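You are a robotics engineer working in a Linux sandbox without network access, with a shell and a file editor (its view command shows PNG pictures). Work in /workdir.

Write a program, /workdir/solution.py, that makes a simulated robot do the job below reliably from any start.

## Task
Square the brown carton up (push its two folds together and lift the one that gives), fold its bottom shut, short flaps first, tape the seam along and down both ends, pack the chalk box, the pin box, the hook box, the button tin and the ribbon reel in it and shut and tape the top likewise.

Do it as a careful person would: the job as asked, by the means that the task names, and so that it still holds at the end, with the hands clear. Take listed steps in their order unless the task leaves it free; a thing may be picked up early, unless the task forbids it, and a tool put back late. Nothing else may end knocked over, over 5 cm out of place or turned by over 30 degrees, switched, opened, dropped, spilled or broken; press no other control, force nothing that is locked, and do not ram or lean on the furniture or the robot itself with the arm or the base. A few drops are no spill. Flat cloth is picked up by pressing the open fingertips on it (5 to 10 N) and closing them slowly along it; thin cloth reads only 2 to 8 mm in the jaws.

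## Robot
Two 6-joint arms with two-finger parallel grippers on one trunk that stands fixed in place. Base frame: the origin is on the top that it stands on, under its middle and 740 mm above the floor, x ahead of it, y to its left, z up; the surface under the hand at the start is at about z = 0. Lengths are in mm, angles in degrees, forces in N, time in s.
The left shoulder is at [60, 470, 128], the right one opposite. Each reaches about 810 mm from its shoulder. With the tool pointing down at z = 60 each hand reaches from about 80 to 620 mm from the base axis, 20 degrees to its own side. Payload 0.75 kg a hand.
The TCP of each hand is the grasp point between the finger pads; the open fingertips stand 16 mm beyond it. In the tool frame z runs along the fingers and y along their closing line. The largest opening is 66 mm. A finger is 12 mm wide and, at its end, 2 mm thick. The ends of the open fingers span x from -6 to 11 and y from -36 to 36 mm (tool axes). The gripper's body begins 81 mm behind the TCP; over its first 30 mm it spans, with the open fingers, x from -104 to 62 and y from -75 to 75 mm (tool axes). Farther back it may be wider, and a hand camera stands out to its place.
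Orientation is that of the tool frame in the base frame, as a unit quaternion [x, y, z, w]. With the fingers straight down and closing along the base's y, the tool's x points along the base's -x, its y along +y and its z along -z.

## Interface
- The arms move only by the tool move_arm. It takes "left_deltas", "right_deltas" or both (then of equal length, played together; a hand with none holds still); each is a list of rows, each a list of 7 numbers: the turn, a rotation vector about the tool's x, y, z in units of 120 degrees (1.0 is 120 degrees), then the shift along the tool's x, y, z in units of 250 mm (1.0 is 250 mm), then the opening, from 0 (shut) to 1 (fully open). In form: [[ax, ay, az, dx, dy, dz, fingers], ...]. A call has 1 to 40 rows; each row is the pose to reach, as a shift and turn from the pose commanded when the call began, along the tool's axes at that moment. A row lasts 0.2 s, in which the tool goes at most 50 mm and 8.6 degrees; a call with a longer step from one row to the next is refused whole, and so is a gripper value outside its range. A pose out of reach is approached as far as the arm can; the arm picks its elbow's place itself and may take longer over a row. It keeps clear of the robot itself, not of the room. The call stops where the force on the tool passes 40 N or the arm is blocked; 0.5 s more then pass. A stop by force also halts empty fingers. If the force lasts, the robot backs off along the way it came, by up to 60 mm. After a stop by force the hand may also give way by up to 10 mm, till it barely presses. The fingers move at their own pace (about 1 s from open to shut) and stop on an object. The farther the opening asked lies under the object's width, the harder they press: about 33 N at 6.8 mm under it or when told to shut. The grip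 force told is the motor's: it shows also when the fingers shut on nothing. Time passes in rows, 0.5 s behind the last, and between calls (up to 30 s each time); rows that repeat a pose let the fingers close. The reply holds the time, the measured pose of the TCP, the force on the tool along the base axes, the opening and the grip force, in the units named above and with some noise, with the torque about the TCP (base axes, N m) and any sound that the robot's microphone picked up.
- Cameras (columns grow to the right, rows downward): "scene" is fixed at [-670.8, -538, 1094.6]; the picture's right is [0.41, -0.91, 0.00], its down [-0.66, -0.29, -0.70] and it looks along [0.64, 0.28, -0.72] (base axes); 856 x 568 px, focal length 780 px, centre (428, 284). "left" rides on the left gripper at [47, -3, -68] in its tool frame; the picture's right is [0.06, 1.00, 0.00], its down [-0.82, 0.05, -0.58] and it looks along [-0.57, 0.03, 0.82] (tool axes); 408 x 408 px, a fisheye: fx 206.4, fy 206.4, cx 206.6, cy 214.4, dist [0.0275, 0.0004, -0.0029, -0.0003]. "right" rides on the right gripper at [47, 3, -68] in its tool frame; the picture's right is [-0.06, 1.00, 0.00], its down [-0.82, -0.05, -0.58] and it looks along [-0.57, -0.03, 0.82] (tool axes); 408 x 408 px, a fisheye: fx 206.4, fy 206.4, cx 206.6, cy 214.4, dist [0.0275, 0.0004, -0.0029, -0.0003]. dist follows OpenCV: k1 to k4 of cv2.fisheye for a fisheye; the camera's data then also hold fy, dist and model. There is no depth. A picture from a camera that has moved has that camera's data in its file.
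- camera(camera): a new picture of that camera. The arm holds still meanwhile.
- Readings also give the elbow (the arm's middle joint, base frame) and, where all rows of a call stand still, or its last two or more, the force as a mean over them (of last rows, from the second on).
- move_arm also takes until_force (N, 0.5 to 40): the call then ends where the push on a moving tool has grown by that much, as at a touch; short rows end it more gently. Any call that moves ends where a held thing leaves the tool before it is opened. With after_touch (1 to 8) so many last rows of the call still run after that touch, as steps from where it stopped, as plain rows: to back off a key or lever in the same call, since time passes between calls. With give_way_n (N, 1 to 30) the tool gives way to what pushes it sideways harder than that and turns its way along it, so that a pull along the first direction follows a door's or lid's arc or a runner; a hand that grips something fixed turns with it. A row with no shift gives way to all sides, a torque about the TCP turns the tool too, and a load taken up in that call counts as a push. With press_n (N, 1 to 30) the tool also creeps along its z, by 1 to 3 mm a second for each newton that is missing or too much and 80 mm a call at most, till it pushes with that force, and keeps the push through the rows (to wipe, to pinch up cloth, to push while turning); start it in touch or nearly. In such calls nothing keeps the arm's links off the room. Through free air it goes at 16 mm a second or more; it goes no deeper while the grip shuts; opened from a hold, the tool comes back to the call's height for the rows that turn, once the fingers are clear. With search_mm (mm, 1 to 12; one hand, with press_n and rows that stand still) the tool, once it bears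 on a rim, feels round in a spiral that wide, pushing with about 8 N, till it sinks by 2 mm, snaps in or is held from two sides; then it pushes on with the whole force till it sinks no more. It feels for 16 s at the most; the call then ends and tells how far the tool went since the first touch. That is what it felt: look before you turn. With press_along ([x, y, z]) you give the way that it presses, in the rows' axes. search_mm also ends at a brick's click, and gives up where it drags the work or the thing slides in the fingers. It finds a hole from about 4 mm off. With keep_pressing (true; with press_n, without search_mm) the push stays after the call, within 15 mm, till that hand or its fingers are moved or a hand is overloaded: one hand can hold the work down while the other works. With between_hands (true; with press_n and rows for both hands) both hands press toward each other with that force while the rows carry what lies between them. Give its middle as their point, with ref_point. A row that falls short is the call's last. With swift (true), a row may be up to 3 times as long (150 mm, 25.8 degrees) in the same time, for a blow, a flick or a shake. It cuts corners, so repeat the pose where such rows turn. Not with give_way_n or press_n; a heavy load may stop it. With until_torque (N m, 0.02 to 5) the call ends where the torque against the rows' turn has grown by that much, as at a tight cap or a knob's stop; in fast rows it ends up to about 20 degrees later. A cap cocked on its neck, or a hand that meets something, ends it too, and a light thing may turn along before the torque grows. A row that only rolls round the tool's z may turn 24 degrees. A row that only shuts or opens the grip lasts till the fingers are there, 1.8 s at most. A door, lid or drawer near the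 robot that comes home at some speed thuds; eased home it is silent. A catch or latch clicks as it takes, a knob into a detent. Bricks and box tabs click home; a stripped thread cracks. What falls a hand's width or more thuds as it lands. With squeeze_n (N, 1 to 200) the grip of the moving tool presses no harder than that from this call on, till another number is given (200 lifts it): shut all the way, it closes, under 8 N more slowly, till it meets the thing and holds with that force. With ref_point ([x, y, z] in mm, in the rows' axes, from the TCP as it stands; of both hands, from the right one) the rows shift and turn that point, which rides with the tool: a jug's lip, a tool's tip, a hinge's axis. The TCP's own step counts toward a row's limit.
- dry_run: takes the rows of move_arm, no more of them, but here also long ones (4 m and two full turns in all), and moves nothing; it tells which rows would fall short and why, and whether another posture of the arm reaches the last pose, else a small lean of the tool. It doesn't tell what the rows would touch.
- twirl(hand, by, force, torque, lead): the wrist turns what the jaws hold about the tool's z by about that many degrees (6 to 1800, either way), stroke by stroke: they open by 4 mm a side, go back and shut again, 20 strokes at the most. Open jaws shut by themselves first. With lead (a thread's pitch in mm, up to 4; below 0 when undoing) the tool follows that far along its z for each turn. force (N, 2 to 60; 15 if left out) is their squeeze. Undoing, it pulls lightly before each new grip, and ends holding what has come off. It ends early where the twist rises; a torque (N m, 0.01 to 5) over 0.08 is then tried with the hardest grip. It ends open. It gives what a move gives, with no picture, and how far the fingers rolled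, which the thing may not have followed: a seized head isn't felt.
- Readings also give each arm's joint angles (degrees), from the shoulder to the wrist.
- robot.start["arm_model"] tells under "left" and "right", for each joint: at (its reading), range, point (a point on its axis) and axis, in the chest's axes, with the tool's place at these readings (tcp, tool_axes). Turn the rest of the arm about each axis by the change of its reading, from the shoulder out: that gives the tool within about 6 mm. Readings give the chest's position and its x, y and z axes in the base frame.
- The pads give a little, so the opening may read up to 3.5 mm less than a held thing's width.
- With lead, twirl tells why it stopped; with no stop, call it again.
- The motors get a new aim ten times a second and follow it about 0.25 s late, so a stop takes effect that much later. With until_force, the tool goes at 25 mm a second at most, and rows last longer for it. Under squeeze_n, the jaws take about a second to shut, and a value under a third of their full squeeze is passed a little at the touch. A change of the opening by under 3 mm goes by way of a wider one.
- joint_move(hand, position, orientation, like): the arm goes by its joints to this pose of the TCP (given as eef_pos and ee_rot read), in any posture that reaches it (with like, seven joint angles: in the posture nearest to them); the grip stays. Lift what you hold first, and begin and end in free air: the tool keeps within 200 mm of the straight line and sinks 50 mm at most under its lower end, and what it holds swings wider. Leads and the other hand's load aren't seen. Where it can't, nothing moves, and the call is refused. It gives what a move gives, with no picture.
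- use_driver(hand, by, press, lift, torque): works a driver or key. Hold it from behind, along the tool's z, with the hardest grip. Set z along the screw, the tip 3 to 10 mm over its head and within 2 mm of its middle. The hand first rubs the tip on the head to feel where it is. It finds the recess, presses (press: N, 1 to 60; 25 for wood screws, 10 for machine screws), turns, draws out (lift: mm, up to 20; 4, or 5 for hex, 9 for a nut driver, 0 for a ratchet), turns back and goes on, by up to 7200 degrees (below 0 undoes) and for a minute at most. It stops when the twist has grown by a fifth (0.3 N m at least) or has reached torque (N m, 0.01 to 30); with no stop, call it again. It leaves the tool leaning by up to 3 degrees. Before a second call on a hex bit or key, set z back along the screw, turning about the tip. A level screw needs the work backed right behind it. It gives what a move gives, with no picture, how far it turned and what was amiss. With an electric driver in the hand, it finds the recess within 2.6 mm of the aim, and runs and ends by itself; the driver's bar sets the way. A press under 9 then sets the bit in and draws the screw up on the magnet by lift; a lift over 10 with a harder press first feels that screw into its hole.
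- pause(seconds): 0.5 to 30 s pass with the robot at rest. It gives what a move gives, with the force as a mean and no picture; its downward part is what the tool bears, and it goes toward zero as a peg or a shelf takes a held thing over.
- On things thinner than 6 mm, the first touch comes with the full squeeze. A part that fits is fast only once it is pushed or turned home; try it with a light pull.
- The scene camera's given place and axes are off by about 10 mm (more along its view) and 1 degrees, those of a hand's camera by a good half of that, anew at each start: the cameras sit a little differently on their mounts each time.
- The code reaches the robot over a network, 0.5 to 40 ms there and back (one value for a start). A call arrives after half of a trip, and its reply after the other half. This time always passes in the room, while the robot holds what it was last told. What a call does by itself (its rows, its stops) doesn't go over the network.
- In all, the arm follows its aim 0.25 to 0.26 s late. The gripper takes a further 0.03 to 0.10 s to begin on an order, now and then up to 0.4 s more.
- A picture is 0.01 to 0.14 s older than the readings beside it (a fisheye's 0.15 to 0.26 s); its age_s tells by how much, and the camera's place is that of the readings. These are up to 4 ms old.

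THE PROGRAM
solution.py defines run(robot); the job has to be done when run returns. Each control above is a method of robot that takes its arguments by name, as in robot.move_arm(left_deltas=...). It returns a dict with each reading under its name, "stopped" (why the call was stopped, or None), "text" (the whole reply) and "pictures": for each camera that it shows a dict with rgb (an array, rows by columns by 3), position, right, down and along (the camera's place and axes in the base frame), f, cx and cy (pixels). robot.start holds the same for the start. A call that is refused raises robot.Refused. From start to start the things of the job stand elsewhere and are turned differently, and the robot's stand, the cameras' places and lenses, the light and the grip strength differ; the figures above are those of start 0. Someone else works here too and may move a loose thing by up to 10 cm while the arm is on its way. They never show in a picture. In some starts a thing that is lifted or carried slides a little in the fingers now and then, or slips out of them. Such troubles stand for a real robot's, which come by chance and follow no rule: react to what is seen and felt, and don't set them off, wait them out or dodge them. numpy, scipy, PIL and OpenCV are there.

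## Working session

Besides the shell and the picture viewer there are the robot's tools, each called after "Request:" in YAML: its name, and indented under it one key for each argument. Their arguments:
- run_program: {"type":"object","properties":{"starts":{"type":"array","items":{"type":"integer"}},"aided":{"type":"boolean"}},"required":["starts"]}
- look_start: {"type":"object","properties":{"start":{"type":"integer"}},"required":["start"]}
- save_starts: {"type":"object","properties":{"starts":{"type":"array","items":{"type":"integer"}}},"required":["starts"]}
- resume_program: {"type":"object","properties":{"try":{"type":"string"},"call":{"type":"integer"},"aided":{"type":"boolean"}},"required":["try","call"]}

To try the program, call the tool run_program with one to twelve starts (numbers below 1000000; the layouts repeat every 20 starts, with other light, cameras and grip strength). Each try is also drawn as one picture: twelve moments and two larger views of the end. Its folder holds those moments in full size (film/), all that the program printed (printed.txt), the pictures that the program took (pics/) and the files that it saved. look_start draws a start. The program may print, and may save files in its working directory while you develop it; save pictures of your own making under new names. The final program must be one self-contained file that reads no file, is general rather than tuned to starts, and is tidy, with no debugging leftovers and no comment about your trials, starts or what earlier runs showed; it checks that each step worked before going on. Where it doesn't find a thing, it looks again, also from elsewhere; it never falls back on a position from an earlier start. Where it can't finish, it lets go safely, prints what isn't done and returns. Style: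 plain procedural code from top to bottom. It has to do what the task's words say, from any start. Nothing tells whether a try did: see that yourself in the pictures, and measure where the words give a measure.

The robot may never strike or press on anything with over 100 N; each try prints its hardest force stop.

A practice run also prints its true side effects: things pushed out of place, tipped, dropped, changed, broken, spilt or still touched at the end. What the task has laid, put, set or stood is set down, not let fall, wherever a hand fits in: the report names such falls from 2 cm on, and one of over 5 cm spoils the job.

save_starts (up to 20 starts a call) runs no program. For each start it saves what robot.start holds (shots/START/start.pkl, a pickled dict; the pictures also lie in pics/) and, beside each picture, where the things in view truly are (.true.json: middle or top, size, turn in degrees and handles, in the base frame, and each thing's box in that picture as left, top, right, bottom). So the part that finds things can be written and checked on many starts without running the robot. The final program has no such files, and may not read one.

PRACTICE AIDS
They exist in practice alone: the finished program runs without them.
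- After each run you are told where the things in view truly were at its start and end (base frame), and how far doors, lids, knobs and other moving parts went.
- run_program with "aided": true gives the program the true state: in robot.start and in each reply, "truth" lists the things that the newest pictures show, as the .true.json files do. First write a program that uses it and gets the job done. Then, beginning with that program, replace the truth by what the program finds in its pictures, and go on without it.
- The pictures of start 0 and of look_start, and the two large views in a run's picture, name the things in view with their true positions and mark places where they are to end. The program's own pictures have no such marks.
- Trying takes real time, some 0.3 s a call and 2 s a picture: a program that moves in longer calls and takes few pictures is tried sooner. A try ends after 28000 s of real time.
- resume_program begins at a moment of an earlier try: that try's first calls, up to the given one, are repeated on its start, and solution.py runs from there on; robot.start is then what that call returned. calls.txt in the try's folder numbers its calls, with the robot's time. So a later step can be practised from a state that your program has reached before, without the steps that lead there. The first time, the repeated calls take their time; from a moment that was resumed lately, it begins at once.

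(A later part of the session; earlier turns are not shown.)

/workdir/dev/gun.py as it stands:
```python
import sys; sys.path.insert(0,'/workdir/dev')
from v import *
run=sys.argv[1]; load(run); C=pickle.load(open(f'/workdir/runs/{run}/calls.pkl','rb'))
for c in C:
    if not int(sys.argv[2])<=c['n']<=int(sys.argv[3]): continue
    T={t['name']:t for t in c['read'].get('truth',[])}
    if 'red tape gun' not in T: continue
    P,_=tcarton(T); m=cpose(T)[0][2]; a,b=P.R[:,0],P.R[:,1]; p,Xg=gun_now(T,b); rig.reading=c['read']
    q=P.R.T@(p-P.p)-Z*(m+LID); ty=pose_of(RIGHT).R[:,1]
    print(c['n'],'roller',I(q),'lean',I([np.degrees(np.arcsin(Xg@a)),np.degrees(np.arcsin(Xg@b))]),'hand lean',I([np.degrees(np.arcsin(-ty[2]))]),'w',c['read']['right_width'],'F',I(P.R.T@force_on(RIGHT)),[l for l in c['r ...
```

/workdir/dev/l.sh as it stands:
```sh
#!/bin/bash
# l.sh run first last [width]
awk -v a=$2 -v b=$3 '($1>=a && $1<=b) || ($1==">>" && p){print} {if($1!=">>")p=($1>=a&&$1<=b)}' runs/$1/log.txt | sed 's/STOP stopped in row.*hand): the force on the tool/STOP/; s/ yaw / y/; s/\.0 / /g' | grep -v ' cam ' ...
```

```bash
cd /workdir && cat src/p2.py
```

```text
# ---------------------------------------------------------------- finding a shape in pictures

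View = namedtuple('View', 'p R hand focal centre dist hsv shades hidden')
Paint = namedtuple('Paint', 'hue spread saturation pale', defaults=[False])
Fit = namedtuple('Fit', 'pose values match')


def view_of(shot, hand):
    """A hand camera's picture, white-balanced on its grey parts. The black robot hides what is behind it."""
    rgb = cv2.GaussianBlur(shot['rgb'].astype(np.float32), (0, 0), 0.7)
    top = rgb.max(axis=2)
    grey = rgb[(rgb.min(axis=2) > 0.78 * top) & (top > 70) & (top < 252)]
    white = np.median(grey, axis=0) if len(grey) > 500 else np.full(3, 150, np.float32)
    rgb *= 1 + (white.mean() / white - 1) * np.clip((258 - top[..., None]) / 20, 0, 1)
    light = rgb.mean(axis=2, keepdims=True)
    hsv = cv2.cvtColor(rgb, cv2.COLOR_RGB2HSV)
    black = (top < 75) & (np.ptp(rgb, axis=2) < 9 + 0.2 * top)
    return View(*camera_pose(shot), hand, np.array([shot['f'], shot['fy']]), np.array([shot['cx'], shot['cy']]), shot['dist'], hsv,
                np.dstack([(rgb - light) / (light + 25), 0.6 * np.log(light + 25)]),
                cv2.morphologyEx(black.astype(np.float32), cv2.MORPH_OPEN, np.ones((5, 5))))


def corrected(view, error):
    """The camera where it truly stands, given the errors of its arm."""
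    mount = rig.mount[view.hand]
    R = view.R @ mount.R.T
    tool = bent(view.hand, Pose(view.p - R @ mount.p, R), error[:6])
    return view._replace(p=local(tool, *(mount.p + error[9:])), R=tool.R @ turn_by(error[6:9]) @ mount.R)


def fisheye(view, angle):
    return angle * np.polyval([*view.dist[::-1], 1], angle ** 2)


def project(view, points):
    ray = (points - view.p) @ view.R
    aside = np.hypot(ray[..., 0], ray[..., 1]) + 1e-9
    return view.centre + view.focal * ray[..., :2] * (fisheye(view, np.arctan2(aside, ray[..., 2])) / aside)[..., None]


def improved(misfit, change, doubt, weight, blur):
    """One robust least-squares step for unknowns that are each doubted by so much. Also returns the misfit that remains."""
    gaps = misfit(change)
    slopes = np.array([(misfit(change + nudged) - gaps) * 100 for nudged in np.diag(doubt / 100)]).T
    step = np.zeros(len(doubt))
    for _ in range(6):
        trust = weight / (1 + ((gaps + slopes @ step) / blur) ** 2) ** 2 / max(1, blur / 2) ** 2
        step = -np.linalg.solve(slopes.T * trust @ slopes + np.eye(len(doubt)), slopes.T * trust @ gaps + change / doubt)
    return change + step * doubt, gaps + slopes @ step


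def sample(image, pixels, outside=0.):
    flat = pixels.reshape(-1, pixels.shape[-2], 2).astype(np.float32)
    parts = [cv2.remap(image, flat[first:first + 30000], None, cv2.INTER_LINEAR, borderValue=outside)
             for first in range(0, len(flat), 30000)]
    return np.concatenate(parts).reshape(pixels.shape[:-1] + image.shape[2:])


def painted(view, paint):
    """1 where a picture has that colour, 0 where it has another and 0.5 where it is hidden."""
    hue, saturation = view.hsv[..., 0], view.hsv[..., 1]
    share = (np.clip((paint.spread - np.abs(wrapped(hue - paint.hue))) / 4 + 0.5, 0, 1)
             * np.clip(3 * saturation / paint.saturation - 2, 0, 1))
    if paint.pale:
        share = np.maximum(share, np.clip(3 - saturation / 0.06, 0, 1))
    return np.where(view.hidden > 0, 0.5, share).astype(np.float32)


def rim_points(faces):
    """Points along the sides of convex faces, and the step from each to the next."""
    points, steps = [], []
    for face in faces:
        count = 40 // len(face)
        sides = np.roll(face, -1, axis=0) - face
        points.append((face + sides * (np.arange(count)[:, None, None] + 0.5) / count).reshape(-1, 3))
        steps.append(np.tile(sides / count, (count, 1)))
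    return np.vstack(points), np.vstack(steps)


def first_hit(faces, eye, points):
    """How far towards each point a line of sight meets the nearest face: 1 at the point, infinite for none."""
    nearest = np.full(len(points), np.inf)
    for face in faces:
        normal = np.cross(face[1] - face[0], face[2] - face[1])
        share = (face[0] - eye) @ normal / ((points - eye) @ normal + 1e-9)
        inward = np.cross(normal, np.roll(face, -1, axis=0) - face)
        inside = ((eye + share[:, None] * (points - eye)) @ inward.T >= (face * inward).sum(axis=1)).all(axis=1)
        nearest = np.where(inside & (share > 0), np.minimum(nearest, share), nearest)
    return nearest


def rims_from(eye, faces):
    """The rim points; across each a unit vector, outwards on the silhouette; which are visible, and which on the silhouette."""
    points, steps = rim_points(faces)
    across = np.cross(steps, points - eye)
    across /= np.linalg.norm(across, axis=1, keepdims=True) + 1e-9
    distance = np.linalg.norm(points - eye, axis=1)
    visible = first_hit(faces, eye, points) > 1 - 4 / distance
    ahead, behind = (np.isfinite(first_hit(faces, eye, points + across * side * distance[:, None] / 150)) for side in (1, -1))
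    return points, np.where(ahead[:, None], -across, across), visible, visible & (ahead != behind)


def posed(pose, faces):
    return [pose.p + np.asarray(face, float) @ pose.R.T for face in faces]


def search(views, faces, paint, near, reach, swivel, step=10):
    """Tries level shifts and turns of a pose for that colour inside the shape's silhouette and another outside."""
    offsets = np.arange(-reach, reach + 1, step)
    shifts = np.array([[x, y, 0.] for x in offsets for y in offsets])
    probes = []
    for view in views:
        points, outwards, _, silhouette = rims_from(view.p, posed(near, faces))
        points, outwards = points[silhouette], outwards[silhouette]
        inner = np.vstack([points - outwards * step * 0.8, (points + points.mean(axis=0)) / 2])
        probes.append((view, cv2.GaussianBlur(painted(view, paint), (0, 0), 2), inner - near.p, points + outwards * step - near.p))
    best = (-np.inf, near)
    for angle in np.arange(-swivel, swivel + 1, 6):
        R = turn(Z, angle)
        score = np.mean([sign * sample(mask, project(view, near.p + shifts[:, None] + part @ R.T), 0.5).mean(axis=1)
                         for view, mask, inner, outer in probes for sign, part in ((2, inner), (-2, outer))], axis=0)
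        if score.max() > best[0]:
            best = (score.max(), Pose(near.p + shifts[score.argmax()], R @ near.R))
    return best[1]


def edges_near(view, mask, faces, blur):
    """For each rim point: the pixel of the likeliest edge across it, that direction, the edge's strength, and its weight."""
    points, across, visible, silhouette = rims_from(view.p, faces)
    pixels = project(view, points)
    along = project(view, points + rim_points(faces)[1] * 0.1) - pixels
    spacing = np.linalg.norm(along, axis=1, keepdims=True) + 1e-9
    normal = along[:, ::-1] * [1, -1] / spacing
    normal *= np.sign(((project(view, points + across) - pixels) * normal).sum(axis=1, keepdims=True))
    offsets = np.arange(-2.5 * blur - 3, 2.5 * blur + 3.1, 0.5)
    lines = pixels[:, None] + normal[:, None] * offsets[:, None]
    shades, colour = sample(view.shades, lines), sample(mask, lines)
    strength = np.linalg.norm(shades[:, 8:-4] - shades[:, 4:-8], axis=2)
    strength = strength / (strength + 0.1)
    strength[silhouette] *= np.clip(0.4 + 0.8 * (colour[:, :-12] - colour[:, 12:]), 0.1, 1.2)[silhouette]
    hidden = cv2.dilate(sample(view.hidden, lines, 1.), np.ones((1, 13)))[:, 6:-6]
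    score = strength * (hidden < 0.3) * np.exp(-0.5 * (offsets[6:-6] / blur) ** 2)
    peak = (strength >= cv2.dilate(strength, np.ones((1, 5)))) * score
    best = peak.argmax(axis=1)
    weight = (silhouette if blur > 5 else visible) * (hidden[:, hidden.shape[1] // 2] < 0.3) * np.minimum(1, 2 * spacing[:, 0])
    rows = np.arange(len(points))
    return lines[rows, best + 6], normal, peak[rows, best], weight


def refine(views, shape, paint, near, values=(), doubt=(), blurs=(9, 6, 4, 3, 2, 1.5, 1.5)):
    """Lays a shape's rims on the pictures' edges by its level pose and its own values. The match is the share that fits."""
    def state(change):
        return Pose(near.p + level(change), turn(Z, change[2]) @ near.R), np.add(values, change[3:])

    def faces(change):
        pose, own = state(change)
        return posed(pose, shape(*own))

    def misfit(change):
        points = rim_points(faces(change))[0]
        return ((np.concatenate([project(view, points) for view in views]) - targets) * normals).sum(axis=1)

    masks = [painted(view, paint) for view in views]
    change = np.zeros(3 + len(values))
    for blur in blurs:
        found = [edges_near(view, mask, faces(change), blur) for view, mask in zip(views, masks)]
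        targets, normals, strength, weight = map(np.concatenate, zip(*found))
        change, gaps = improved(misfit, change, np.array([40., 40., 20., *doubt]), weight * strength, blur)
    return Fit(*state(change), weight @ ((strength > 0.2) & (np.abs(gaps) < 1.5)) / (weight.sum() + 5))


def colour_patch(views, paint, near, reach):
    """The middle of the best lone patch of a colour, about as big as a fist, on the level of a point."""
    offsets = np.arange(-reach - 80, reach + 81, 4.)
    grid = near + X * offsets[:, None, None] + Y * offsets[None, :, None]
    shares = np.array([sample(painted(view, paint), project(view, grid), 0.5) for view in views])
    share = (shares * (shares != 0.5)).sum(axis=0) / ((shares != 0.5).sum(axis=0) + 0.2)
    score = (cv2.GaussianBlur(share, (0, 0), 4) - 1.5 * cv2.GaussianBlur(share, (0, 0), 10))[20:-20, 20:-20]
    return grid[20:-20, 20:-20][np.unravel_index(score.argmax(), score.shape)]


# ---------------------------------------------------------------- measuring the arms' errors

# joint angles from which the hand cameras see the bench and the room, with the wrists turned every way
SURVEY = [(5, 5, 60, 35, 110, 20), (20, -10, 75, 25, 100, 45), (30, -15, 90, 40, 70, 60), (40, 10, 60, 0, 118, 140),
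          (45, 15, 50, 20, 118, 70), (50, -10, 80, 0, 90, 0), (55, -10, 90, -40, 65, -30), (55, -5, 70, -30, 100, -70),
          (60, 10, 60, 10, 112, -40), (35, 5, 55, -20, 115, -40)]
ARM_DOUBT = np.array([0.7, 0.5, 0.5, 2.3, 1.8, 2., 0.5, 0.5, 0.5, 4., 4., 7.])


def look(hand):
    return corrected(view_of(rig.robot.camera(camera=hand)['pictures'][hand], hand), rig.error[hand])


def landmarks(view):
    """The picture's distinctive spots: their directions in the camera's axes and their descriptions."""
    grey = np.clip((view.shades[..., 3] - 1.95) * 175, 0, 255).astype(np.uint8)
    clear = (cv2.dilate(view.hidden, np.ones((7, 7))) == 0).astype(np.uint8)
    spots, marks = cv2.SIFT_create(700, contrastThreshold=0.02, enable_precise_upscale=True).detectAndCompute(grey, clear)
    flat = (np.array([spot.pt for spot in spots]) - view.centre) / view.focal
    radius, angles = np.linalg.norm(flat, axis=1) + 1e-9, np.linspace(0, 1.6, 400)
    angle = np.interp(radius, fisheye(view, angles), angles)
    return np.column_stack([flat * (np.sin(angle) / radius)[:, None], np.cos(angle)]), np.sqrt(marks / marks.sum(axis=1, keepdims=True))


def shared_landmarks(views):
    """For each spot that shows in two pictures: the numbers of the pictures, and its direction in each."""
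    found = [landmarks(view) for view in views]
    pairs, directions = [], []
    for i, j in combinations(range(len(views)), 2):
        (rays, marks), (other_rays, other_marks) = found[i], found[j]
        one, other, baseline = rays @ views[i].R.T, other_rays @ views[j].R.T, unit(views[j].p - views[i].p)
        plane = np.cross(baseline, one)
        may_meet = ((np.abs(plane @ other.T) < 0.2 * np.linalg.norm(plane, axis=1, keepdims=True))
                    & ((one @ baseline)[:, None] > other @ baseline - 0.2) & (one @ other.T > 0))
        unlike = np.sqrt(np.abs(2 - 2 * may_meet * (marks @ other_marks.T)))
        best, (least, second) = unlike.argmin(axis=1), np.partition(unlike, 1, axis=1)[:, :2].T
        sure = (least < np.minimum(0.75 * second, 0.45)) & (unlike.argmin(axis=0)[best] == np.arange(len(best)))
        pairs += [(i, j)] * sure.sum()
        directions += zip(rays[sure], other_rays[best[sure]])
    return np.array(pairs), np.array(directions)


def arm_errors(views):
    """The errors under which the lines of sight to shared spots meet, and how many of them then do."""
    pairs, directions = shared_landmarks(views)

    def misfit(change):
        cameras = [corrected(view, change[:12] if view.hand == LEFT else change[12:]) for view in views]
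        places, axes = np.array([camera.p for camera in cameras])[pairs], np.array([camera.R for camera in cameras])[pairs]
        rays = np.einsum('nvij,nvj->nvi', axes, directions)
        planes = np.cross((places[:, 1] - places[:, 0])[:, None], rays)
        return views[0].focal[0] * (planes[:, 0] * rays[:, 1]).sum(axis=1) / np.linalg.norm(planes, axis=(1, 2))

    change = np.zeros(24)
    for blur in (20, 12, 8, 5, 3, 2, 1.5, 1, 0.7, 0.7):
        change, gaps = improved(misfit, change, np.tile(ARM_DOUBT, 2), 0.6, blur)
    return {LEFT: change[:12], RIGHT: change[12:]}, np.abs(gaps) < 1


def calibrate():
    """Finds the errors of the joints and camera mounts from a look round."""
    nudge(RIGHT, Z * (345 - rig.aim[RIGHT].p[2]))
    views = []
    for change in (0, [-4, 0, 0, 5, -8, -15]):
        for q in SURVEY:
            swing(**{hand: pose_for(hand, np.add(q, change)) for hand in SHOULDER}, hold=2)
            views += [look(hand) for hand in SHOULDER]
        errors, met = arm_errors(views)
        if met.sum() > 1000 and met.mean() > 0.5:
            rig.error = errors
            rig.aim = {hand: bent(hand, pose, errors[hand][:6]) for hand, pose in rig.aim.items()}
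            return
    raise Trouble('the pictures do not tell where the hands truly are')


# ---------------------------------------------------------------- the things

HALF_LENGTH, HALF_WIDTH, FLAP = 114., 79., 75.  # the carton from outside
BOTTOM_UP, UPRIGHT = 121., 48.  # height of the walls' middle
SHORT_CREASE, LONG_CREASE, LID = 41.5, 45.5, 49.  # above the walls' middle
BOARD = np.array([135., 100., 12.])  # half length, half width, height
GUN_HEIGHT = 29.
GUN_GRIP = 50.  # ahead of the handle's middle; a drooping gun then comes to rest with its handle under the hand's bracket
HUB, ROLLER = np.array([131., 26.5, 0.]), np.array([236., -34., GUN_HEIGHT])  # from the middle of the gun's handle
BROWN, RED, GUN_COLOURS = Paint(33, 14, 0.2), Paint(0, 15, 0.25), Paint(18, 30, 0.6)
Item = namedtuple('Item', 'length width height round paint')
ITEMS = {'chalk box': Item(62., 55., 28., False, Paint(52, 10, 0.2)), 'button tin': Item(56., 56., 28., True, RED),
         'hook box': Item(60., 45., 25., False, Paint(145, 30, 0.15)), 'ribbon reel': Item(56., 56., 28., True, Paint(322, 17, 0.2, pale=True)),
         'pin box': Item(66., 42., 22., False, Paint(215, 25, 0.2))}


def oblong(first, last, half_width, *heights):
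    return [np.array([[first, -half_width, z], [last, -half_width, z], [last, half_width, z], [first, half_width, z]]) for z in heights]


def disc(centre, radius, *heights):
    return [np.array([[centre[0] + radius * cos(angle), centre[1] + radius * sin(angle), z] for angle in range(0, 360, 18)])
            for z in heights]


def board_shape():
    return oblong(-BOARD[0], BOARD[0], BOARD[1], 0, BOARD[2])


def item_shape(size):
    if size.round:
        return disc(Z, size.width / 2, 0, size.height)
    return oblong(-size.length / 2, size.length / 2, size.width / 2, 0, size.height)


def gun_shape(neck=70):
    """The red hub and handle, then the roll of tape."""
    return disc(HUB, 37.3, 54.3) + oblong(-60, neck, 11, 20, 38) + disc(HUB, 53.5, 4, 54)


def sleeve_shape(angle):
    """The carton lying on a long wall, its short walls at an angle to it."""
    lean = 150 * np.array([cos(angle), 0, sin(angle)]) + Z * 4
    ends = np.array([[-112., 0, 2], [112., 0, 2]])
    ring = [ends[0], ends[1], ends[1] + lean, ends[0] + lean, ends[0]]
    return [np.array([one - Y * 119, other - Y * 119, other + Y * 119, one + Y * 119]) for one, other in zip(ring, ring[1:])]


def carton_shape(middle, shear, left, right, far, near):
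    """The standing carton with its upper flaps at these angles: 0 is upright and 90 shut."""
    across = np.array([sin(shear), cos(shear), 0])
    faces = []
    for out, along, crease, angle in ((across * 78, X * 113, LONG_CREASE, left), (-across * 78, X * 113, LONG_CREASE, right),
                                      (X * 113, across * 78, SHORT_CREASE, far), (-X * 113, across * 78, SHORT_CREASE, near)):
        top, inwards = out + Z * (middle + crease + 1), -unit(out - unit(along) * (out @ unit(along)))
        faces.append(np.array([out - along, out + along, top + along, top - along]))
        tip, along = top + (FLAP + 1) * (Z * cos(angle) + inwards * sin(angle)), along - unit(along) * 4
        faces.append(np.array([top - along, top + along, tip + along, tip - along]))
    return faces


def fit_board(views, near, reach, swivel):
    return refine(views, board_shape, BROWN, search(views, board_shape(), BROWN, near, reach, swivel))


def fit_item(views, name, near, reach):
    """Finds it by its colour, which its sides may lack in the shade."""
    size = ITEMS[name]
    shape, colour = item_shape(size), size.paint._replace(pale=False)
    starts = [Pose(colour_patch(views, colour, near.p + Z * size.height, reach) - Z * size.height, near.R)]
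    if not size.round:
        found = [search(views, faces, colour, starts[0], 16, 90, 4) for faces in (shape, shape[1:])]
        starts = [Pose(pose.p, turn(Z, angle) @ pose.R) for pose in found for angle in (0, 90)]
    return max((refine(views, lambda: shape, size.paint, pose, blurs=(5, 4, 3, 2, 1.5, 1.5)) for pose in starts), key=lambda fit: fit.match)


def fit_sleeve(views, near, reach, swivel, angles):
    return max((refine(views, sleeve_shape, BROWN, search(views, sleeve_shape(angle), BROWN, near, reach, swivel), [angle], [angle / 8])
                for angle in angles), key=lambda fit: fit.match)


def fit_carton(views, near, reach, swivel, middle, flaps):
    def shape(*values):
        return carton_shape(middle, *values)

    return max((refine(views, shape, BROWN, search(views, shape(shear, *flaps), BROWN, near, reach, swivel), [shear, *flaps], [4, 10, 10, 10, 10])
                for shear in ((0, -12, 12) if flaps[2] < 45 else (0,))), key=lambda fit: fit.match)


def fit_gun(views, near, reach, swivel):
    pose = search(views, gun_shape()[:3], RED, near, reach, swivel)
    return refine(views, gun_shape, RED, search(views, gun_shape()[:3], RED, pose, 12, 6, 4), blurs=(4, 3, 3, 2, 2, 1.5, 1.5))


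def gun_grasp(gun):
    ahead = gun.R[:, 0]
    return Pose(local(gun, GUN_GRIP, 0, GUN_HEIGHT), slanted(ahead, 39, ahead))


def fit_grip(view, tool):
    """The held gun's pose in the tool's frame. It may have drooped round the fingertips, or slid between them."""
    lying = placed(0, 0, 0)
    grasp = gun_grasp(lying)

    def drooped(angle, rise):
        return Pose(grasp.p + Z * rise - turn(Y, angle) @ grasp.p, turn(Y, angle))

    view = view._replace(**chained(grasp, inverse(tool), view)._asdict())
    best = max((refine([view], lambda *own: posed(drooped(*own), gun_shape(100)), GUN_COLOURS, lying, [angle, 0], [8, 4],
                       (20, 14, 9, 6, 4, 3, 2, 2)) for angle in (0, 7, 14)), key=lambda fit: fit.match)
    return best._replace(pose=chained(inverse(grasp), best.pose, drooped(*best.values)))


# ---------------------------------------------------------------- looking

def viewpoint(hand, target, distance, slant, aside=0, camera_side=None):
    """A tool pose that looks at a point, slanted away from the shoulder as near to the wish as the arm allows, and from aside."""
    back = unit(level(SHOULDER[hand] - target))
    ahead = np.cross(Z, back) * MIRROR[hand]
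    poses = []
    for change in sorted(range(-40, 41, 5), key=abs):
        R = pointing(-Z - back * tan(slant + change) - ahead * tan(aside), back if camera_side is None else camera_side)
        poses.append(Pose(target - R[:, 2] * distance, R))
    return max(poses, key=lambda pose: min(joint_room(hand, pose), 9))


def look_from(**poses):
    for hand in poses:
        rig.opening[hand] = FULL_OPENING
    swing(**poses, hold=2)
    return [look(hand) for hand in poses]


def see(name, take, fit, near, sure=True):
    """Fits a thing to pictures taken of its likely place. Where it isn't there, it searches widely and looks from elsewhere."""
    for aside in (0, 10, -8, 16, 4):
        views = take(near, aside)
        found = fit(views, near, 40, 18) if sure else None
        if not sure or found.match < 0.65:
            wide = fit(views, near, 150, 60 if sure else 90)
            found = wide if not sure or wide.match > found.match + 0.1 else found
        if found.match > 0.5 and apart(found.pose, near)[0] < 70:
            return found, views
        if found.match > 0.4:
            near, sure = found.pose, True
    raise Trouble(f'the {name} is not to be seen')


def look_down_on(place, aside, distance=300):
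    """Two pictures by the left hand, as a shiny top may glare in one."""
    return (look_from(left=viewpoint(LEFT, place.p, distance, -10, aside))
            + look_from(left=viewpoint(LEFT, place.p, distance, 10, aside + 15, X + Y)))


def on_board(board, point):
    return (np.abs((point - board.p) @ board.R)[:2] < BOARD[:2]).all()


def item_fitter(name, board):
    def fit(views, place, reach, swivel=0):
        item = fit_item(views, name, Pose(level(place.p) + Z * BOARD[2], place.R), reach)
        return item if on_board(board, item.pose.p) else fit_item(views, name, shifted(item.pose, -Z * BOARD[2]), 20)
    return fit


def see_item(name, near, board):
    return see(name, lambda place, aside: look_down_on(place, aside, 220), item_fitter(name, board), near)[0].pose


def see_goods(near, names, sure=True):
    """The board, and the named items on or beside it."""
    found, views = see('board', look_down_on, fit_board, near, sure)
    board, items = alike(found.pose, near), {}
    for name in names:
        found = item_fitter(name, board)(views, board, 240)
        items[name] = found.pose if found.match > 0.5 else see_item(name, found.pose if found.match > 0.3 else board, board)
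    return board, items


def see_sleeve(near, angles, sure=True):
    """The lying carton, and the angle to which it is open."""
    def take(place, aside):
        spot = local(place, 60, 0, 70 * sin(angles[0]))
        return look_from(right=viewpoint(RIGHT, spot, 310, 0, aside, -X))

    found, _ = see('carton', take, lambda *where: fit_sleeve(*where, angles), near, sure)
    return found.pose, found.values[0]


def see_carton(near, middle, flaps, hands=(LEFT, RIGHT)):
    """The standing carton, and the angles of its left, right, far and near flap."""
    def take(place, aside):
        return look_from(**{hand: viewpoint(hand, local(place, z=middle + 40), 280, 30, aside + 10) for hand in hands})

    found, _ = see('carton', take, lambda *where: fit_carton(*where, middle, flaps), near)
    return found.pose, found.values[1:]


def see_gun(near, sure=True):
    def take(place, aside):
        return look_from(right=viewpoint(RIGHT, local(place, 100), 270, 0, aside))

    return see('tape gun', take, fit_gun, near, sure)[0].pose


def see_grip():
    """The held gun's pose in the tool's frame."""
    for _ in range(2):
        found = fit_grip(look(RIGHT), pose_of(RIGHT))
        if found.match > 0.45:
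            return found.pose
        nudge(RIGHT, Z * 15, hold=2)
    raise Trouble('the tape gun is not in the hand')
```

```bash
cd /workdir && export OMP_NUM_THREADS=1; grep -n "take_gun\|tape_seam" runs/065_start38/log.txt | head; tail -40 runs/065_start38/log.txt | cut -c1-220
```

```text
337:527 take_gun/see_gun cam right c 201,-20,47 yaw 14 v 0,0,100 bT=90 fT=90 lT=91 lW=92 rT=91
339:528 take_gun t969 r 148,-657,155 e 2,2,-4 F -1,0,1 w66 | c 201,-20,47 yaw 14 v 0,0,100 bT=90 fT=90 lT=91 lW=92 rT=91  
340:529 take_gun dry every row is in reach
341:530 take_gun t970 r 149,-658,66 e 3,1,-3 F 0,0,1 w58 | c 201,-20,47 yaw 14 v 0,0,100 bT=90 fT=90 lT=91 lW=92 rT=91  
342:531 take_gun t971 r 147,-658,66 e 1,1,-3 F 0,-3,-1 w58 | c 201,-20,47 yaw 14 v 0,0,100 bT=90 fT=90 lT=91 lW=92 rT=91  
343:532 take_gun t972 r 147,-659,28 e 1,1,-1 F 0,0,2 w58 | c 201,-20,47 yaw 14 v 0,0,100 bT=90 fT=90 lT=91 lW=92 rT=91  
344:533 take_gun t973 r 146,-659,28 e 0,1,-1 F 0,-1,1 w58 | c 201,-20,47 yaw 14 v 0,0,100 bT=90 fT=90 lT=91 lW=92 rT=91  
345:534 take_gun t975 r 146,-659,28 e 0,1,-1 F -2,-2,2 w22 | c 201,-20,47 yaw 14 v 0,0,100 bT=90 fT=90 lT=91 lW=92 rT=91  
346:535 take_gun t978 r 145,-655,170 e -1,5,-9 F 1,-1,-6 w22 | c 201,-20,47 yaw 14 v 0,0,100 bT=90 fT=90 lT=91 lW=92 rT=91  
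347:536 tape_seam/see_grip cam right c 200,-21,47 yaw 13 v 0,0,100 bB=90 bT=90 fT=90 lT=91 lW=92 rT=91
>>   527 see tape gun err 3,-1,0 m0.88 pics 1 val  true 
528 take_gun t969 r 148,-657,155 e 2,2,-4 F -1,0,1 w66 | c 201,-20,47 yaw 14 v 0,0,100 bT=90 fT=90 lT=91 lW=92 rT=91  
529 take_gun dry every row is in reach
530 take_gun t970 r 149,-658,66 e 3,1,-3 F 0,0,1 w58 | c 201,-20,47 yaw 14 v 0,0,100 bT=90 fT=90 lT=91 lW=92 rT=91  
531 take_gun t971 r 147,-658,66 e 1,1,-3 F 0,-3,-1 w58 | c 201,-20,47 yaw 14 v 0,0,100 bT=90 fT=90 lT=91 lW=92 rT=91  
532 take_gun t972 r 147,-659,28 e 1,1,-1 F 0,0,2 w58 | c 201,-20,47 yaw 14 v 0,0,100 bT=90 fT=90 lT=91 lW=92 rT=91  
533 take_gun t973 r 146,-659,28 e 0,1,-1 F 0,-1,1 w58 | c 201,-20,47 yaw 14 v 0,0,100 bT=90 fT=90 lT=91 lW=92 rT=91  
534 take_gun t975 r 146,-659,28 e 0,1,-1 F -2,-2,2 w22 | c 201,-20,47 yaw 14 v 0,0,100 bT=90 fT=90 lT=91 lW=92 rT=91  
535 take_gun t978 r 145,-655,170 e -1,5,-9 F 1,-1,-6 w22 | c 201,-20,47 yaw 14 v 0,0,100 bT=90 fT=90 lT=91 lW=92 rT=91  
536 tape_seam/see_grip cam right c 200,-21,47 yaw 13 v 0,0,100 bB=90 bT=90 fT=90 lT=91 lW=92 rT=91
>>   536 grip m0.85 val 0,2 roller 145,35,114 err 1,0,1 roller err 1,1,1
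537 tape_seam t980 r 144,-657,288 e -2,3,-11 F 0,0,-4 w22 | c 200,-21,47 yaw 13 v 0,0,100 bB=90 bT=90 fT=90 lT=91 lW=92 rT=91  
538 tape_seam t989 r 243,-277,403 e 6,0,-8 F 2,0,-1 w22 | c 200,-21,47 yaw 13 v 0,0,100 bB=90 bT=90 fT=90 lT=91 lW=92 rT=91  
539 tape_seam t990 r 204,-247,414 e 7,1,-10 F 1,0,-2 w22 | c 200,-21,47 yaw 13 v 0,0,100 bB=90 bT=90 fT=90 lT=91 lW=92 rT=91  
540 tape_seam t994 r 329,12,224 e 4,-4,-20 F -3,-3,-5 w22 | c 201,-21,47 yaw 13 v 0,0,100 bB=90 bT=90 fT=90 lT=91 lW=92 rT=91  
541 tape_seam/see_grip cam right c 201,-20,47 yaw 14 v 0,0,100 bT=90 fT=90 lT=91 lW=92 rT=91
>>   541 grip m0.79 val 0,3 roller 145,34,113 err -1,1,1 roller err -2,0,2
542 tape_seam/see_grip cam right c 201,-20,47 yaw 14 v 0,0,100 bT=90 fT=90 lT=91 lW=92 rT=91
>>   542 grip m0.83 val 0,3 roller 144,34,113 err -1,0,1 roller err -2,-1,2
543 tape_seam t1000 r 323,12,267 e 21,-6,-27 F 5,0,-5 w22 | c 201,-21,47 yaw 14 v 0,0,100 bT=90 fT=90 lT=91 lW=92 rT=91  heard: rip, rip, snap, rip
544 tape_seam t1005 r 239,-15,259 e 42,-6,-13 F 14,8,-1 w28 | c 191,-30,47 yaw 10 v 0,0,100 bT=89 fT=90 lT=91 lW=92 rT=91  heard: rip
545 tape_seam t1010 l 169,43,127 e 1,-1,1 F 0,-1,1 w30 | c 172,-36,47 yaw 12 v 0,0,100 bT=48 fT=87 lT=91 lW=92 rT=91  
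546 tape_seam t1011 l 170,43,126 e 2,-1,0 F 0,0,1 w30 | c 172,-36,47 yaw 12 v 0,0,100 bT=48 fT=87 lT=91 lW=92 rT=91  
547 tape_seam t1013 l 172,35,112 e 4,-9,23 F 0,2,19 w30 | c 172,-36,47 yaw 12 v 0,0,100 bT=48 fT=90 lT=91 lW=92 rT=91  
548 tape_seam/see_grip cam right c 172,-36,47 yaw 12 v 0,0,100 bT=48 fT=90 lT=91 lW=92 rT=91
>>   548 grip m0.27 val -4,-1 roller 151,8,105 err -6,0,1 roller err -26,-12,0
549 see_grip t1014 r 227,-14,267 e 29,-5,-20 F 7,2,-6 w28 | c 172,-36,47 yaw 12 v 0,0,100 bT=48 fT=90 lT=91 lW=92 rT=91  
550 tape_seam/see_grip cam right c 172,-36,47 yaw 12 v 0,0,100 bT=48 fT=90 lT=91 lW=92 rT=91
>>   550 grip m0.25 val -2,0 roller 150,-7,115 err -2,2,-1 roller err -15,-3,-3
551 see_grip t1016 r 210,-9,284 e 12,0,-18 F 2,2,-2 w25 | c 172,-36,47 yaw 12 v 0,0,100 bT=38 fT=90 lT=92 lW=92 rT=96  
>> solution.py", line 1300, in roller
    return (local(chained(pose_of(RIGHT), see_grip()), *ROLLER) - lid.p) @ lid.R
                                          ~~~~~~~~^^
  File "solution.py", line 1655, in w
    try: r=fn(*a,**k)
           ~~^^^^^^^^
  File "solution.py", line 807, in see_grip
    raise Trouble('the tape gun is not in the hand')
<run_path>.Trouble: the tape gun is not in the hand
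```

```bash
cd /workdir && export OMP_NUM_THREADS=1; dev/l.sh 062_start38 225 262 200; python3 dev/gun.py 062_start38 225 262
```

```text
225 see_gun t389 r 153,-678,264 e 3,2,-6 F 1,-2,1 w66 | in 203,-19,161 y-166 bB=90 fB=90 lB=92 rB=93  
>>   226 see tape gun err 3,-1,1 m0.87 pics 1 val  true 
227 take_gun t394 r 144,-653,156 e 2,5,-3 F 0,0,1 w66 | c 204,-19,121 y15 v 0,0,-100 bB=90 fB=90 lB=92 lW=91 rB=93  
228 take_gun dry every row is in reach
229 take_gun t396 r 144,-653,67 e 2,6,-2 F 0,0,1 w58 | c 204,-19,121 y15 v 0,0,-100 bB=90 fB=90 lB=92 lW=91 rB=93  
230 take_gun t397 r 144,-655,65 e 2,4,-4 F 0,2,0 w58 | c 204,-19,121 y15 v 0,0,-100 bB=90 fB=90 lB=92 lW=91 rB=93  
231 take_gun t398 r 143,-658,28 e 1,1,-1 F 1,0,2 w58 | c 204,-19,121 y15 v 0,0,-100 bB=90 fB=90 lB=92 lW=91 rB=93  
232 take_gun t399 r 143,-658,28 e 1,1,-1 F 0,-1,0 w58 | c 204,-19,121 y15 v 0,0,-100 bB=90 fB=90 lB=92 lW=91 rB=93  
233 take_gun t401 r 143,-659,28 e 0,0,-1 F 1,0,1 w22 | c 204,-19,121 y15 v 0,0,-100 bB=90 fB=90 lB=92 lW=91 rB=93  
234 take_gun t404 r 141,-658,171 e -1,1,-8 F 0,1,-6 w22 | c 204,-19,121 y15 v 0,0,-100 bB=90 fB=90 lB=92 lW=91 rB=93  
>>   235 grip m0.84 val 0,2 roller 143,33,116 err 2,0,1 roller err 1,0,2
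236 tape_seam t406 r 139,-659,290 e -3,-1,-9 F 0,0,-5 w22 | c 204,-19,121 y15 v 0,0,-100 bB=90 fB=90 lB=92 lW=91 rB=93  
237 tape_seam t414 r 246,-270,467 e 8,-2,-7 F 2,1,-1 w22 | c 204,-19,121 y15 v 0,0,-100 bB=90 fB=90 lB=92 lW=91 rB=93  
238 tape_seam t415 r 210,-248,489 e 8,-1,-8 F 2,0,-2 w22 | c 204,-19,121 y15 v 0,0,-100 bB=90 fB=90 lB=92 lW=91 rB=93  
239 tape_seam t419 r 349,20,295 e 4,-3,-17 F -4,-3,-6 w22 | c 204,-19,121 y15 v 0,0,-100 bB=90 fB=90 lB=92 lW=91 rB=93  
240 tape_seam t420 r 348,21,308 e 3,-1,-4 F -4,-3,-6 w22 | c 204,-19,121 y15 v 0,0,-100 bB=90 fB=90 lB=92 lW=91 rB=93  
>>   241 grip m0.82 val 1,4 roller 141,33,115 err -1,0,2 roller err -2,0,2
242 tape_seam t429 r 209,-14,368 e 4,-1,25 F 4,1,14 w22 | c 204,-19,121 y15 v 0,0,-100 bB=90 fB=90 lB=92 lW=91 rB=93  heard: rip, rip, rip, rip
243 tape_seam t430 r 209,-14,367 e 4,-1,25 F 3,3,14 w22 | c 204,-19,121 y15 v 0,0,-100 bB=90 fB=90 lB=92 lW=91 rB=93  
244 tape_seam t434 l 174,44,200 e 1,-1,1 F 1,-1,1 w30 | c 206,-25,121 y15 v 0,0,-100 bB=90 fB=90 fT=-4 lB=93 lW=91 rB=93  
245 tape_seam t435 l 173,45,197 e 0,0,-2 F 1,-1,0 w30 | c 206,-25,121 y15 v 0,0,-100 bB=90 fB=90 fT=-4 lB=93 lW=91 rB=93  
246 tape_seam t437 l 174,40,185 e 1,-5,23 F -1,3,19 w30 | c 207,-30,121 y15 v 0,0,-100 bB=90 fB=90 fT=-8 lB=93 lW=91 rB=93  
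247 tape_seam t445 r -25,-76,302 e 1,-1,2 F -1,1,2 w22 | c 207,-30,121 y15 v 0,0,-100 bB=90 fB=90 fT=-8 lB=93 lW=91 rB=93  heard: rip, rip, rip, rip, rip
>>   248 grip m0.82 val 0,4 roller 146,27,112 err -1,-2,0 roller err -3,-3,-1
249 tape_seam t448 r -36,-82,300 e 4,-2,-2 F 4,-2,-1 w22 | c 207,-30,121 y15 v 0,0,-100 bB=90 fB=90 fT=-8 lB=92 lW=91 rB=93  heard: rip
250 tape_seam t450 r -39,-80,292 e 1,0,10 F -1,0,6 w22 | c 207,-31,121 y15 v 0,0,-100 bB=90 fB=90 fT=-8 lB=92 lW=91 rB=93  
>>   251 grip m0.79 val 0,4 roller 146,25,112 err 0,-2,0 roller err -2,-3,-1
252 tape_seam t453 r -48,-85,296 e 0,-4,-6 F 2,-2,-5 w22 | c 207,-31,121 y15 v 0,0,-100 bB=90 fB=90 fT=-8 lB=92 lW=91 rB=93  
253 tape_seam t455 r -46,-84,280 e 1,-3,-2 F -1,-1,-3 w22 | c 207,-31,121 y15 v 0,0,-100 bB=90 fB=90 fT=-8 lB=92 lW=91 rB=93  
>>   254 grip m0.82 val 1,3 roller 143,34,115 err 0,-2,1 roller err -2,-3,1
255 tape_seam t459 r -24,-74,252 e -15,-3,0 F -5,-1,-1 w23 | c 207,-31,121 y15 v 0,0,-100 bB=90 fB=90 fT=-8 lB=92 lW=91 rB=93  
256 tape_seam t461 r -18,-71,253 e -21,-3,-10 F -8,-1,-3 w23 | c 207,-31,121 y15 v 0,0,-100 bB=90 fB=90 fT=-8 lB=92 lW=91 rB=93  
257 tape_seam t462 r -10,-68,262 e -23,-3,-9 F -9,-2,-2 w23 | c 207,-31,121 y15 v 0,0,-100 bB=90 fB=90 fT=-8 lB=92 lW=91 rB=92  
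258 tape_seam t463 r -2,-65,271 e -25,-3,-7 F -10,-3,-2 w23 | c 208,-31,121 y14 v 0,0,-100 bB=90 fB=90 fT=-8 lB=92 lW=91 rB=92  
259 tape_seam t464 r 7,-62,280 e -27,-2,-5 F -10,-2,0 w23 | c 208,-31,121 y15 v 0,0,-100 bB=90 fB=90 fT=-8 lB=92 lW=91 rB=92  
260 tape_seam t465 r 18,-58,288 e -27,-2,-1 F -10,-2,2 w23 | c 208,-31,121 y15 v 0,0,-100 bB=90 fB=90 fT=-8 lB=92 lW=91 rB=92  
261 tape_seam t466 r 29,-55,296 e -28,-2,1 F -9,-3,1 w23 | c 208,-31,121 y15 v 0,0,-100 bB=90 fB=90 fT=-8 lB=92 lW=91 rB=92  
262 tape_seam t468 r 13,-79,288 e 1,2,-6 F -1,4,-4 w22 | c 208,-31,121 y15 v 0,0,-100 bB=90 fB=90 fT=-9 lB=91 lW=91 rB=92  heard: snap
227 roller -51.7 -567.8 -216.8 lean  77.0   8.0 hand lean   0.6 w 65.8 F  -0.2   0.1   1.4 []
229 roller -51.7 -567.8 -216.8 lean  77.0   8.0 hand lean   0.4 w 58.0 F   0.2  -0.4   0.8 []
230 roller -51.7 -567.8 -216.8 lean  77.0   8.0 hand lean   0.8 w 58.0 F   0.1   2.0   0.0 []
231 roller -51.7 -567.8 -216.8 lean  77.0   8.0 hand lean   0.1 w 58.0 F   0.9  -0.0   1.5 []
232 roller -51.7 -567.8 -216.8 lean  77.0   8.0 hand lean   0.3 w 58.0 F  -0.3  -1.1  -0.2 []
233 roller -52.0 -567.8 -216.8 lean  76.5   8.7 hand lean   0.1 w 21.8 F   0.9  -0.6   0.8 []
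234 roller -52.7 -566.3 -75.1 lean  75.9   8.9 hand lean   1.0 w 21.8 F   0.3   1.2  -6.3 []
236 roller -57.3 -567.4  42.4 lean  75.4   8.9 hand lean   1.1 w 21.8 F  -0.2   0.3  -5.3 []
237 roller  -8.5 -290.2 112.5 lean  15.4 -10.1 hand lean  16.9 w 21.8 F   1.8   0.7  -1.4 []
238 roller   3.3 -227.5 139.0 lean  27.8  -0.5 hand lean  27.5 w 21.8 F   1.9  -0.5  -2.0 []
239 roller 150.1  -5.7 -62.6 lean  10.5  -0.9 hand lean  10.1 w 21.8 F  -4.6  -1.5  -6.4 []
240 roller 154.1   0.8 -50.4 lean  11.7   0.7 hand lean  10.8 w 21.8 F  -4.4  -2.4  -5.9 []
242 roller  20.2  11.5   9.2 lean  14.5   3.7 hand lean  13.7 w 21.8 F   3.7   0.5  14.1 ['heard: rip, rip, rip, rip']
243 roller  19.2  11.8   9.2 lean  14.5   3.7 hand lean  13.9 w 21.8 F   3.7   2.2  14.0 []
244 roller  19.1  12.3   8.9 lean  14.7   1.8 hand lean  13.7 w 21.8 F   3.2   1.1  13.3 []
245 roller  19.1  12.3   8.9 lean  14.7   1.8 hand lean  13.7 w 21.8 F   1.4   0.8  12.6 []
246 roller  18.4  14.1   7.9 lean  14.4   0.7 hand lean  13.7 w 21.8 F   1.6  -0.8  11.7 []
247 roller -93.7  10.1   9.9 lean  60.1  -0.3 hand lean  56.8 w 21.9 F  -1.0   0.9   1.6 ['heard: rip, rip, rip, rip, rip']
249 roller -104.1   8.1   8.8 lean  60.7  -0.3 hand lean  57.8 w 21.9 F   3.3  -2.6  -1.2 ['heard: rip']
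250 roller -100.0  14.2   9.4 lean  63.8   0.7 hand lean  60.5 w 22.0 F  -1.2  -0.1   5.7 []
252 roller -125.8  11.1  -5.7 lean  56.2   0.7 hand lean  55.6 w 21.6 F   1.3  -2.3  -4.6 []
253 roller -125.7  10.8 -23.3 lean  55.3   0.2 hand lean  55.0 w 21.6 F  -1.2  -0.7  -2.6 []
255 roller -125.6  20.0 -73.4 lean  45.1   2.0 hand lean  52.0 w 23.1 F  -5.3   0.8  -1.3 []
256 roller -127.5  17.7 -78.3 lean  41.9   0.7 hand lean  48.7 w 23.1 F  -7.9   1.2  -3.3 []
257 roller -132.7  18.2 -75.9 lean  37.5   0.8 hand lean  44.1 w 23.1 F  -9.0   0.4  -1.5 []
258 roller -137.2  19.9 -73.0 lean  33.3   1.0 hand lean  39.7 w 23.1 F -10.6   0.1  -1.6 []
259 roller -142.3  20.7 -70.8 lean  28.4   0.7 hand lean  35.3 w 23.1 F -10.5   0.8  -0.1 []
260 roller -145.0  19.6 -65.5 lean  24.0   0.3 hand lean  30.7 w 23.1 F -10.5   0.9   1.6 []
261 roller -146.8  21.3 -61.5 lean  20.0   0.6 hand lean  26.6 w 23.1 F  -9.5  -0.4   1.1 []
262 roller -142.2   2.9 -63.4 lean  28.0   0.7 hand lean  30.3 w 22.0 F   0.2   3.8  -4.1 ['heard: snap']
```

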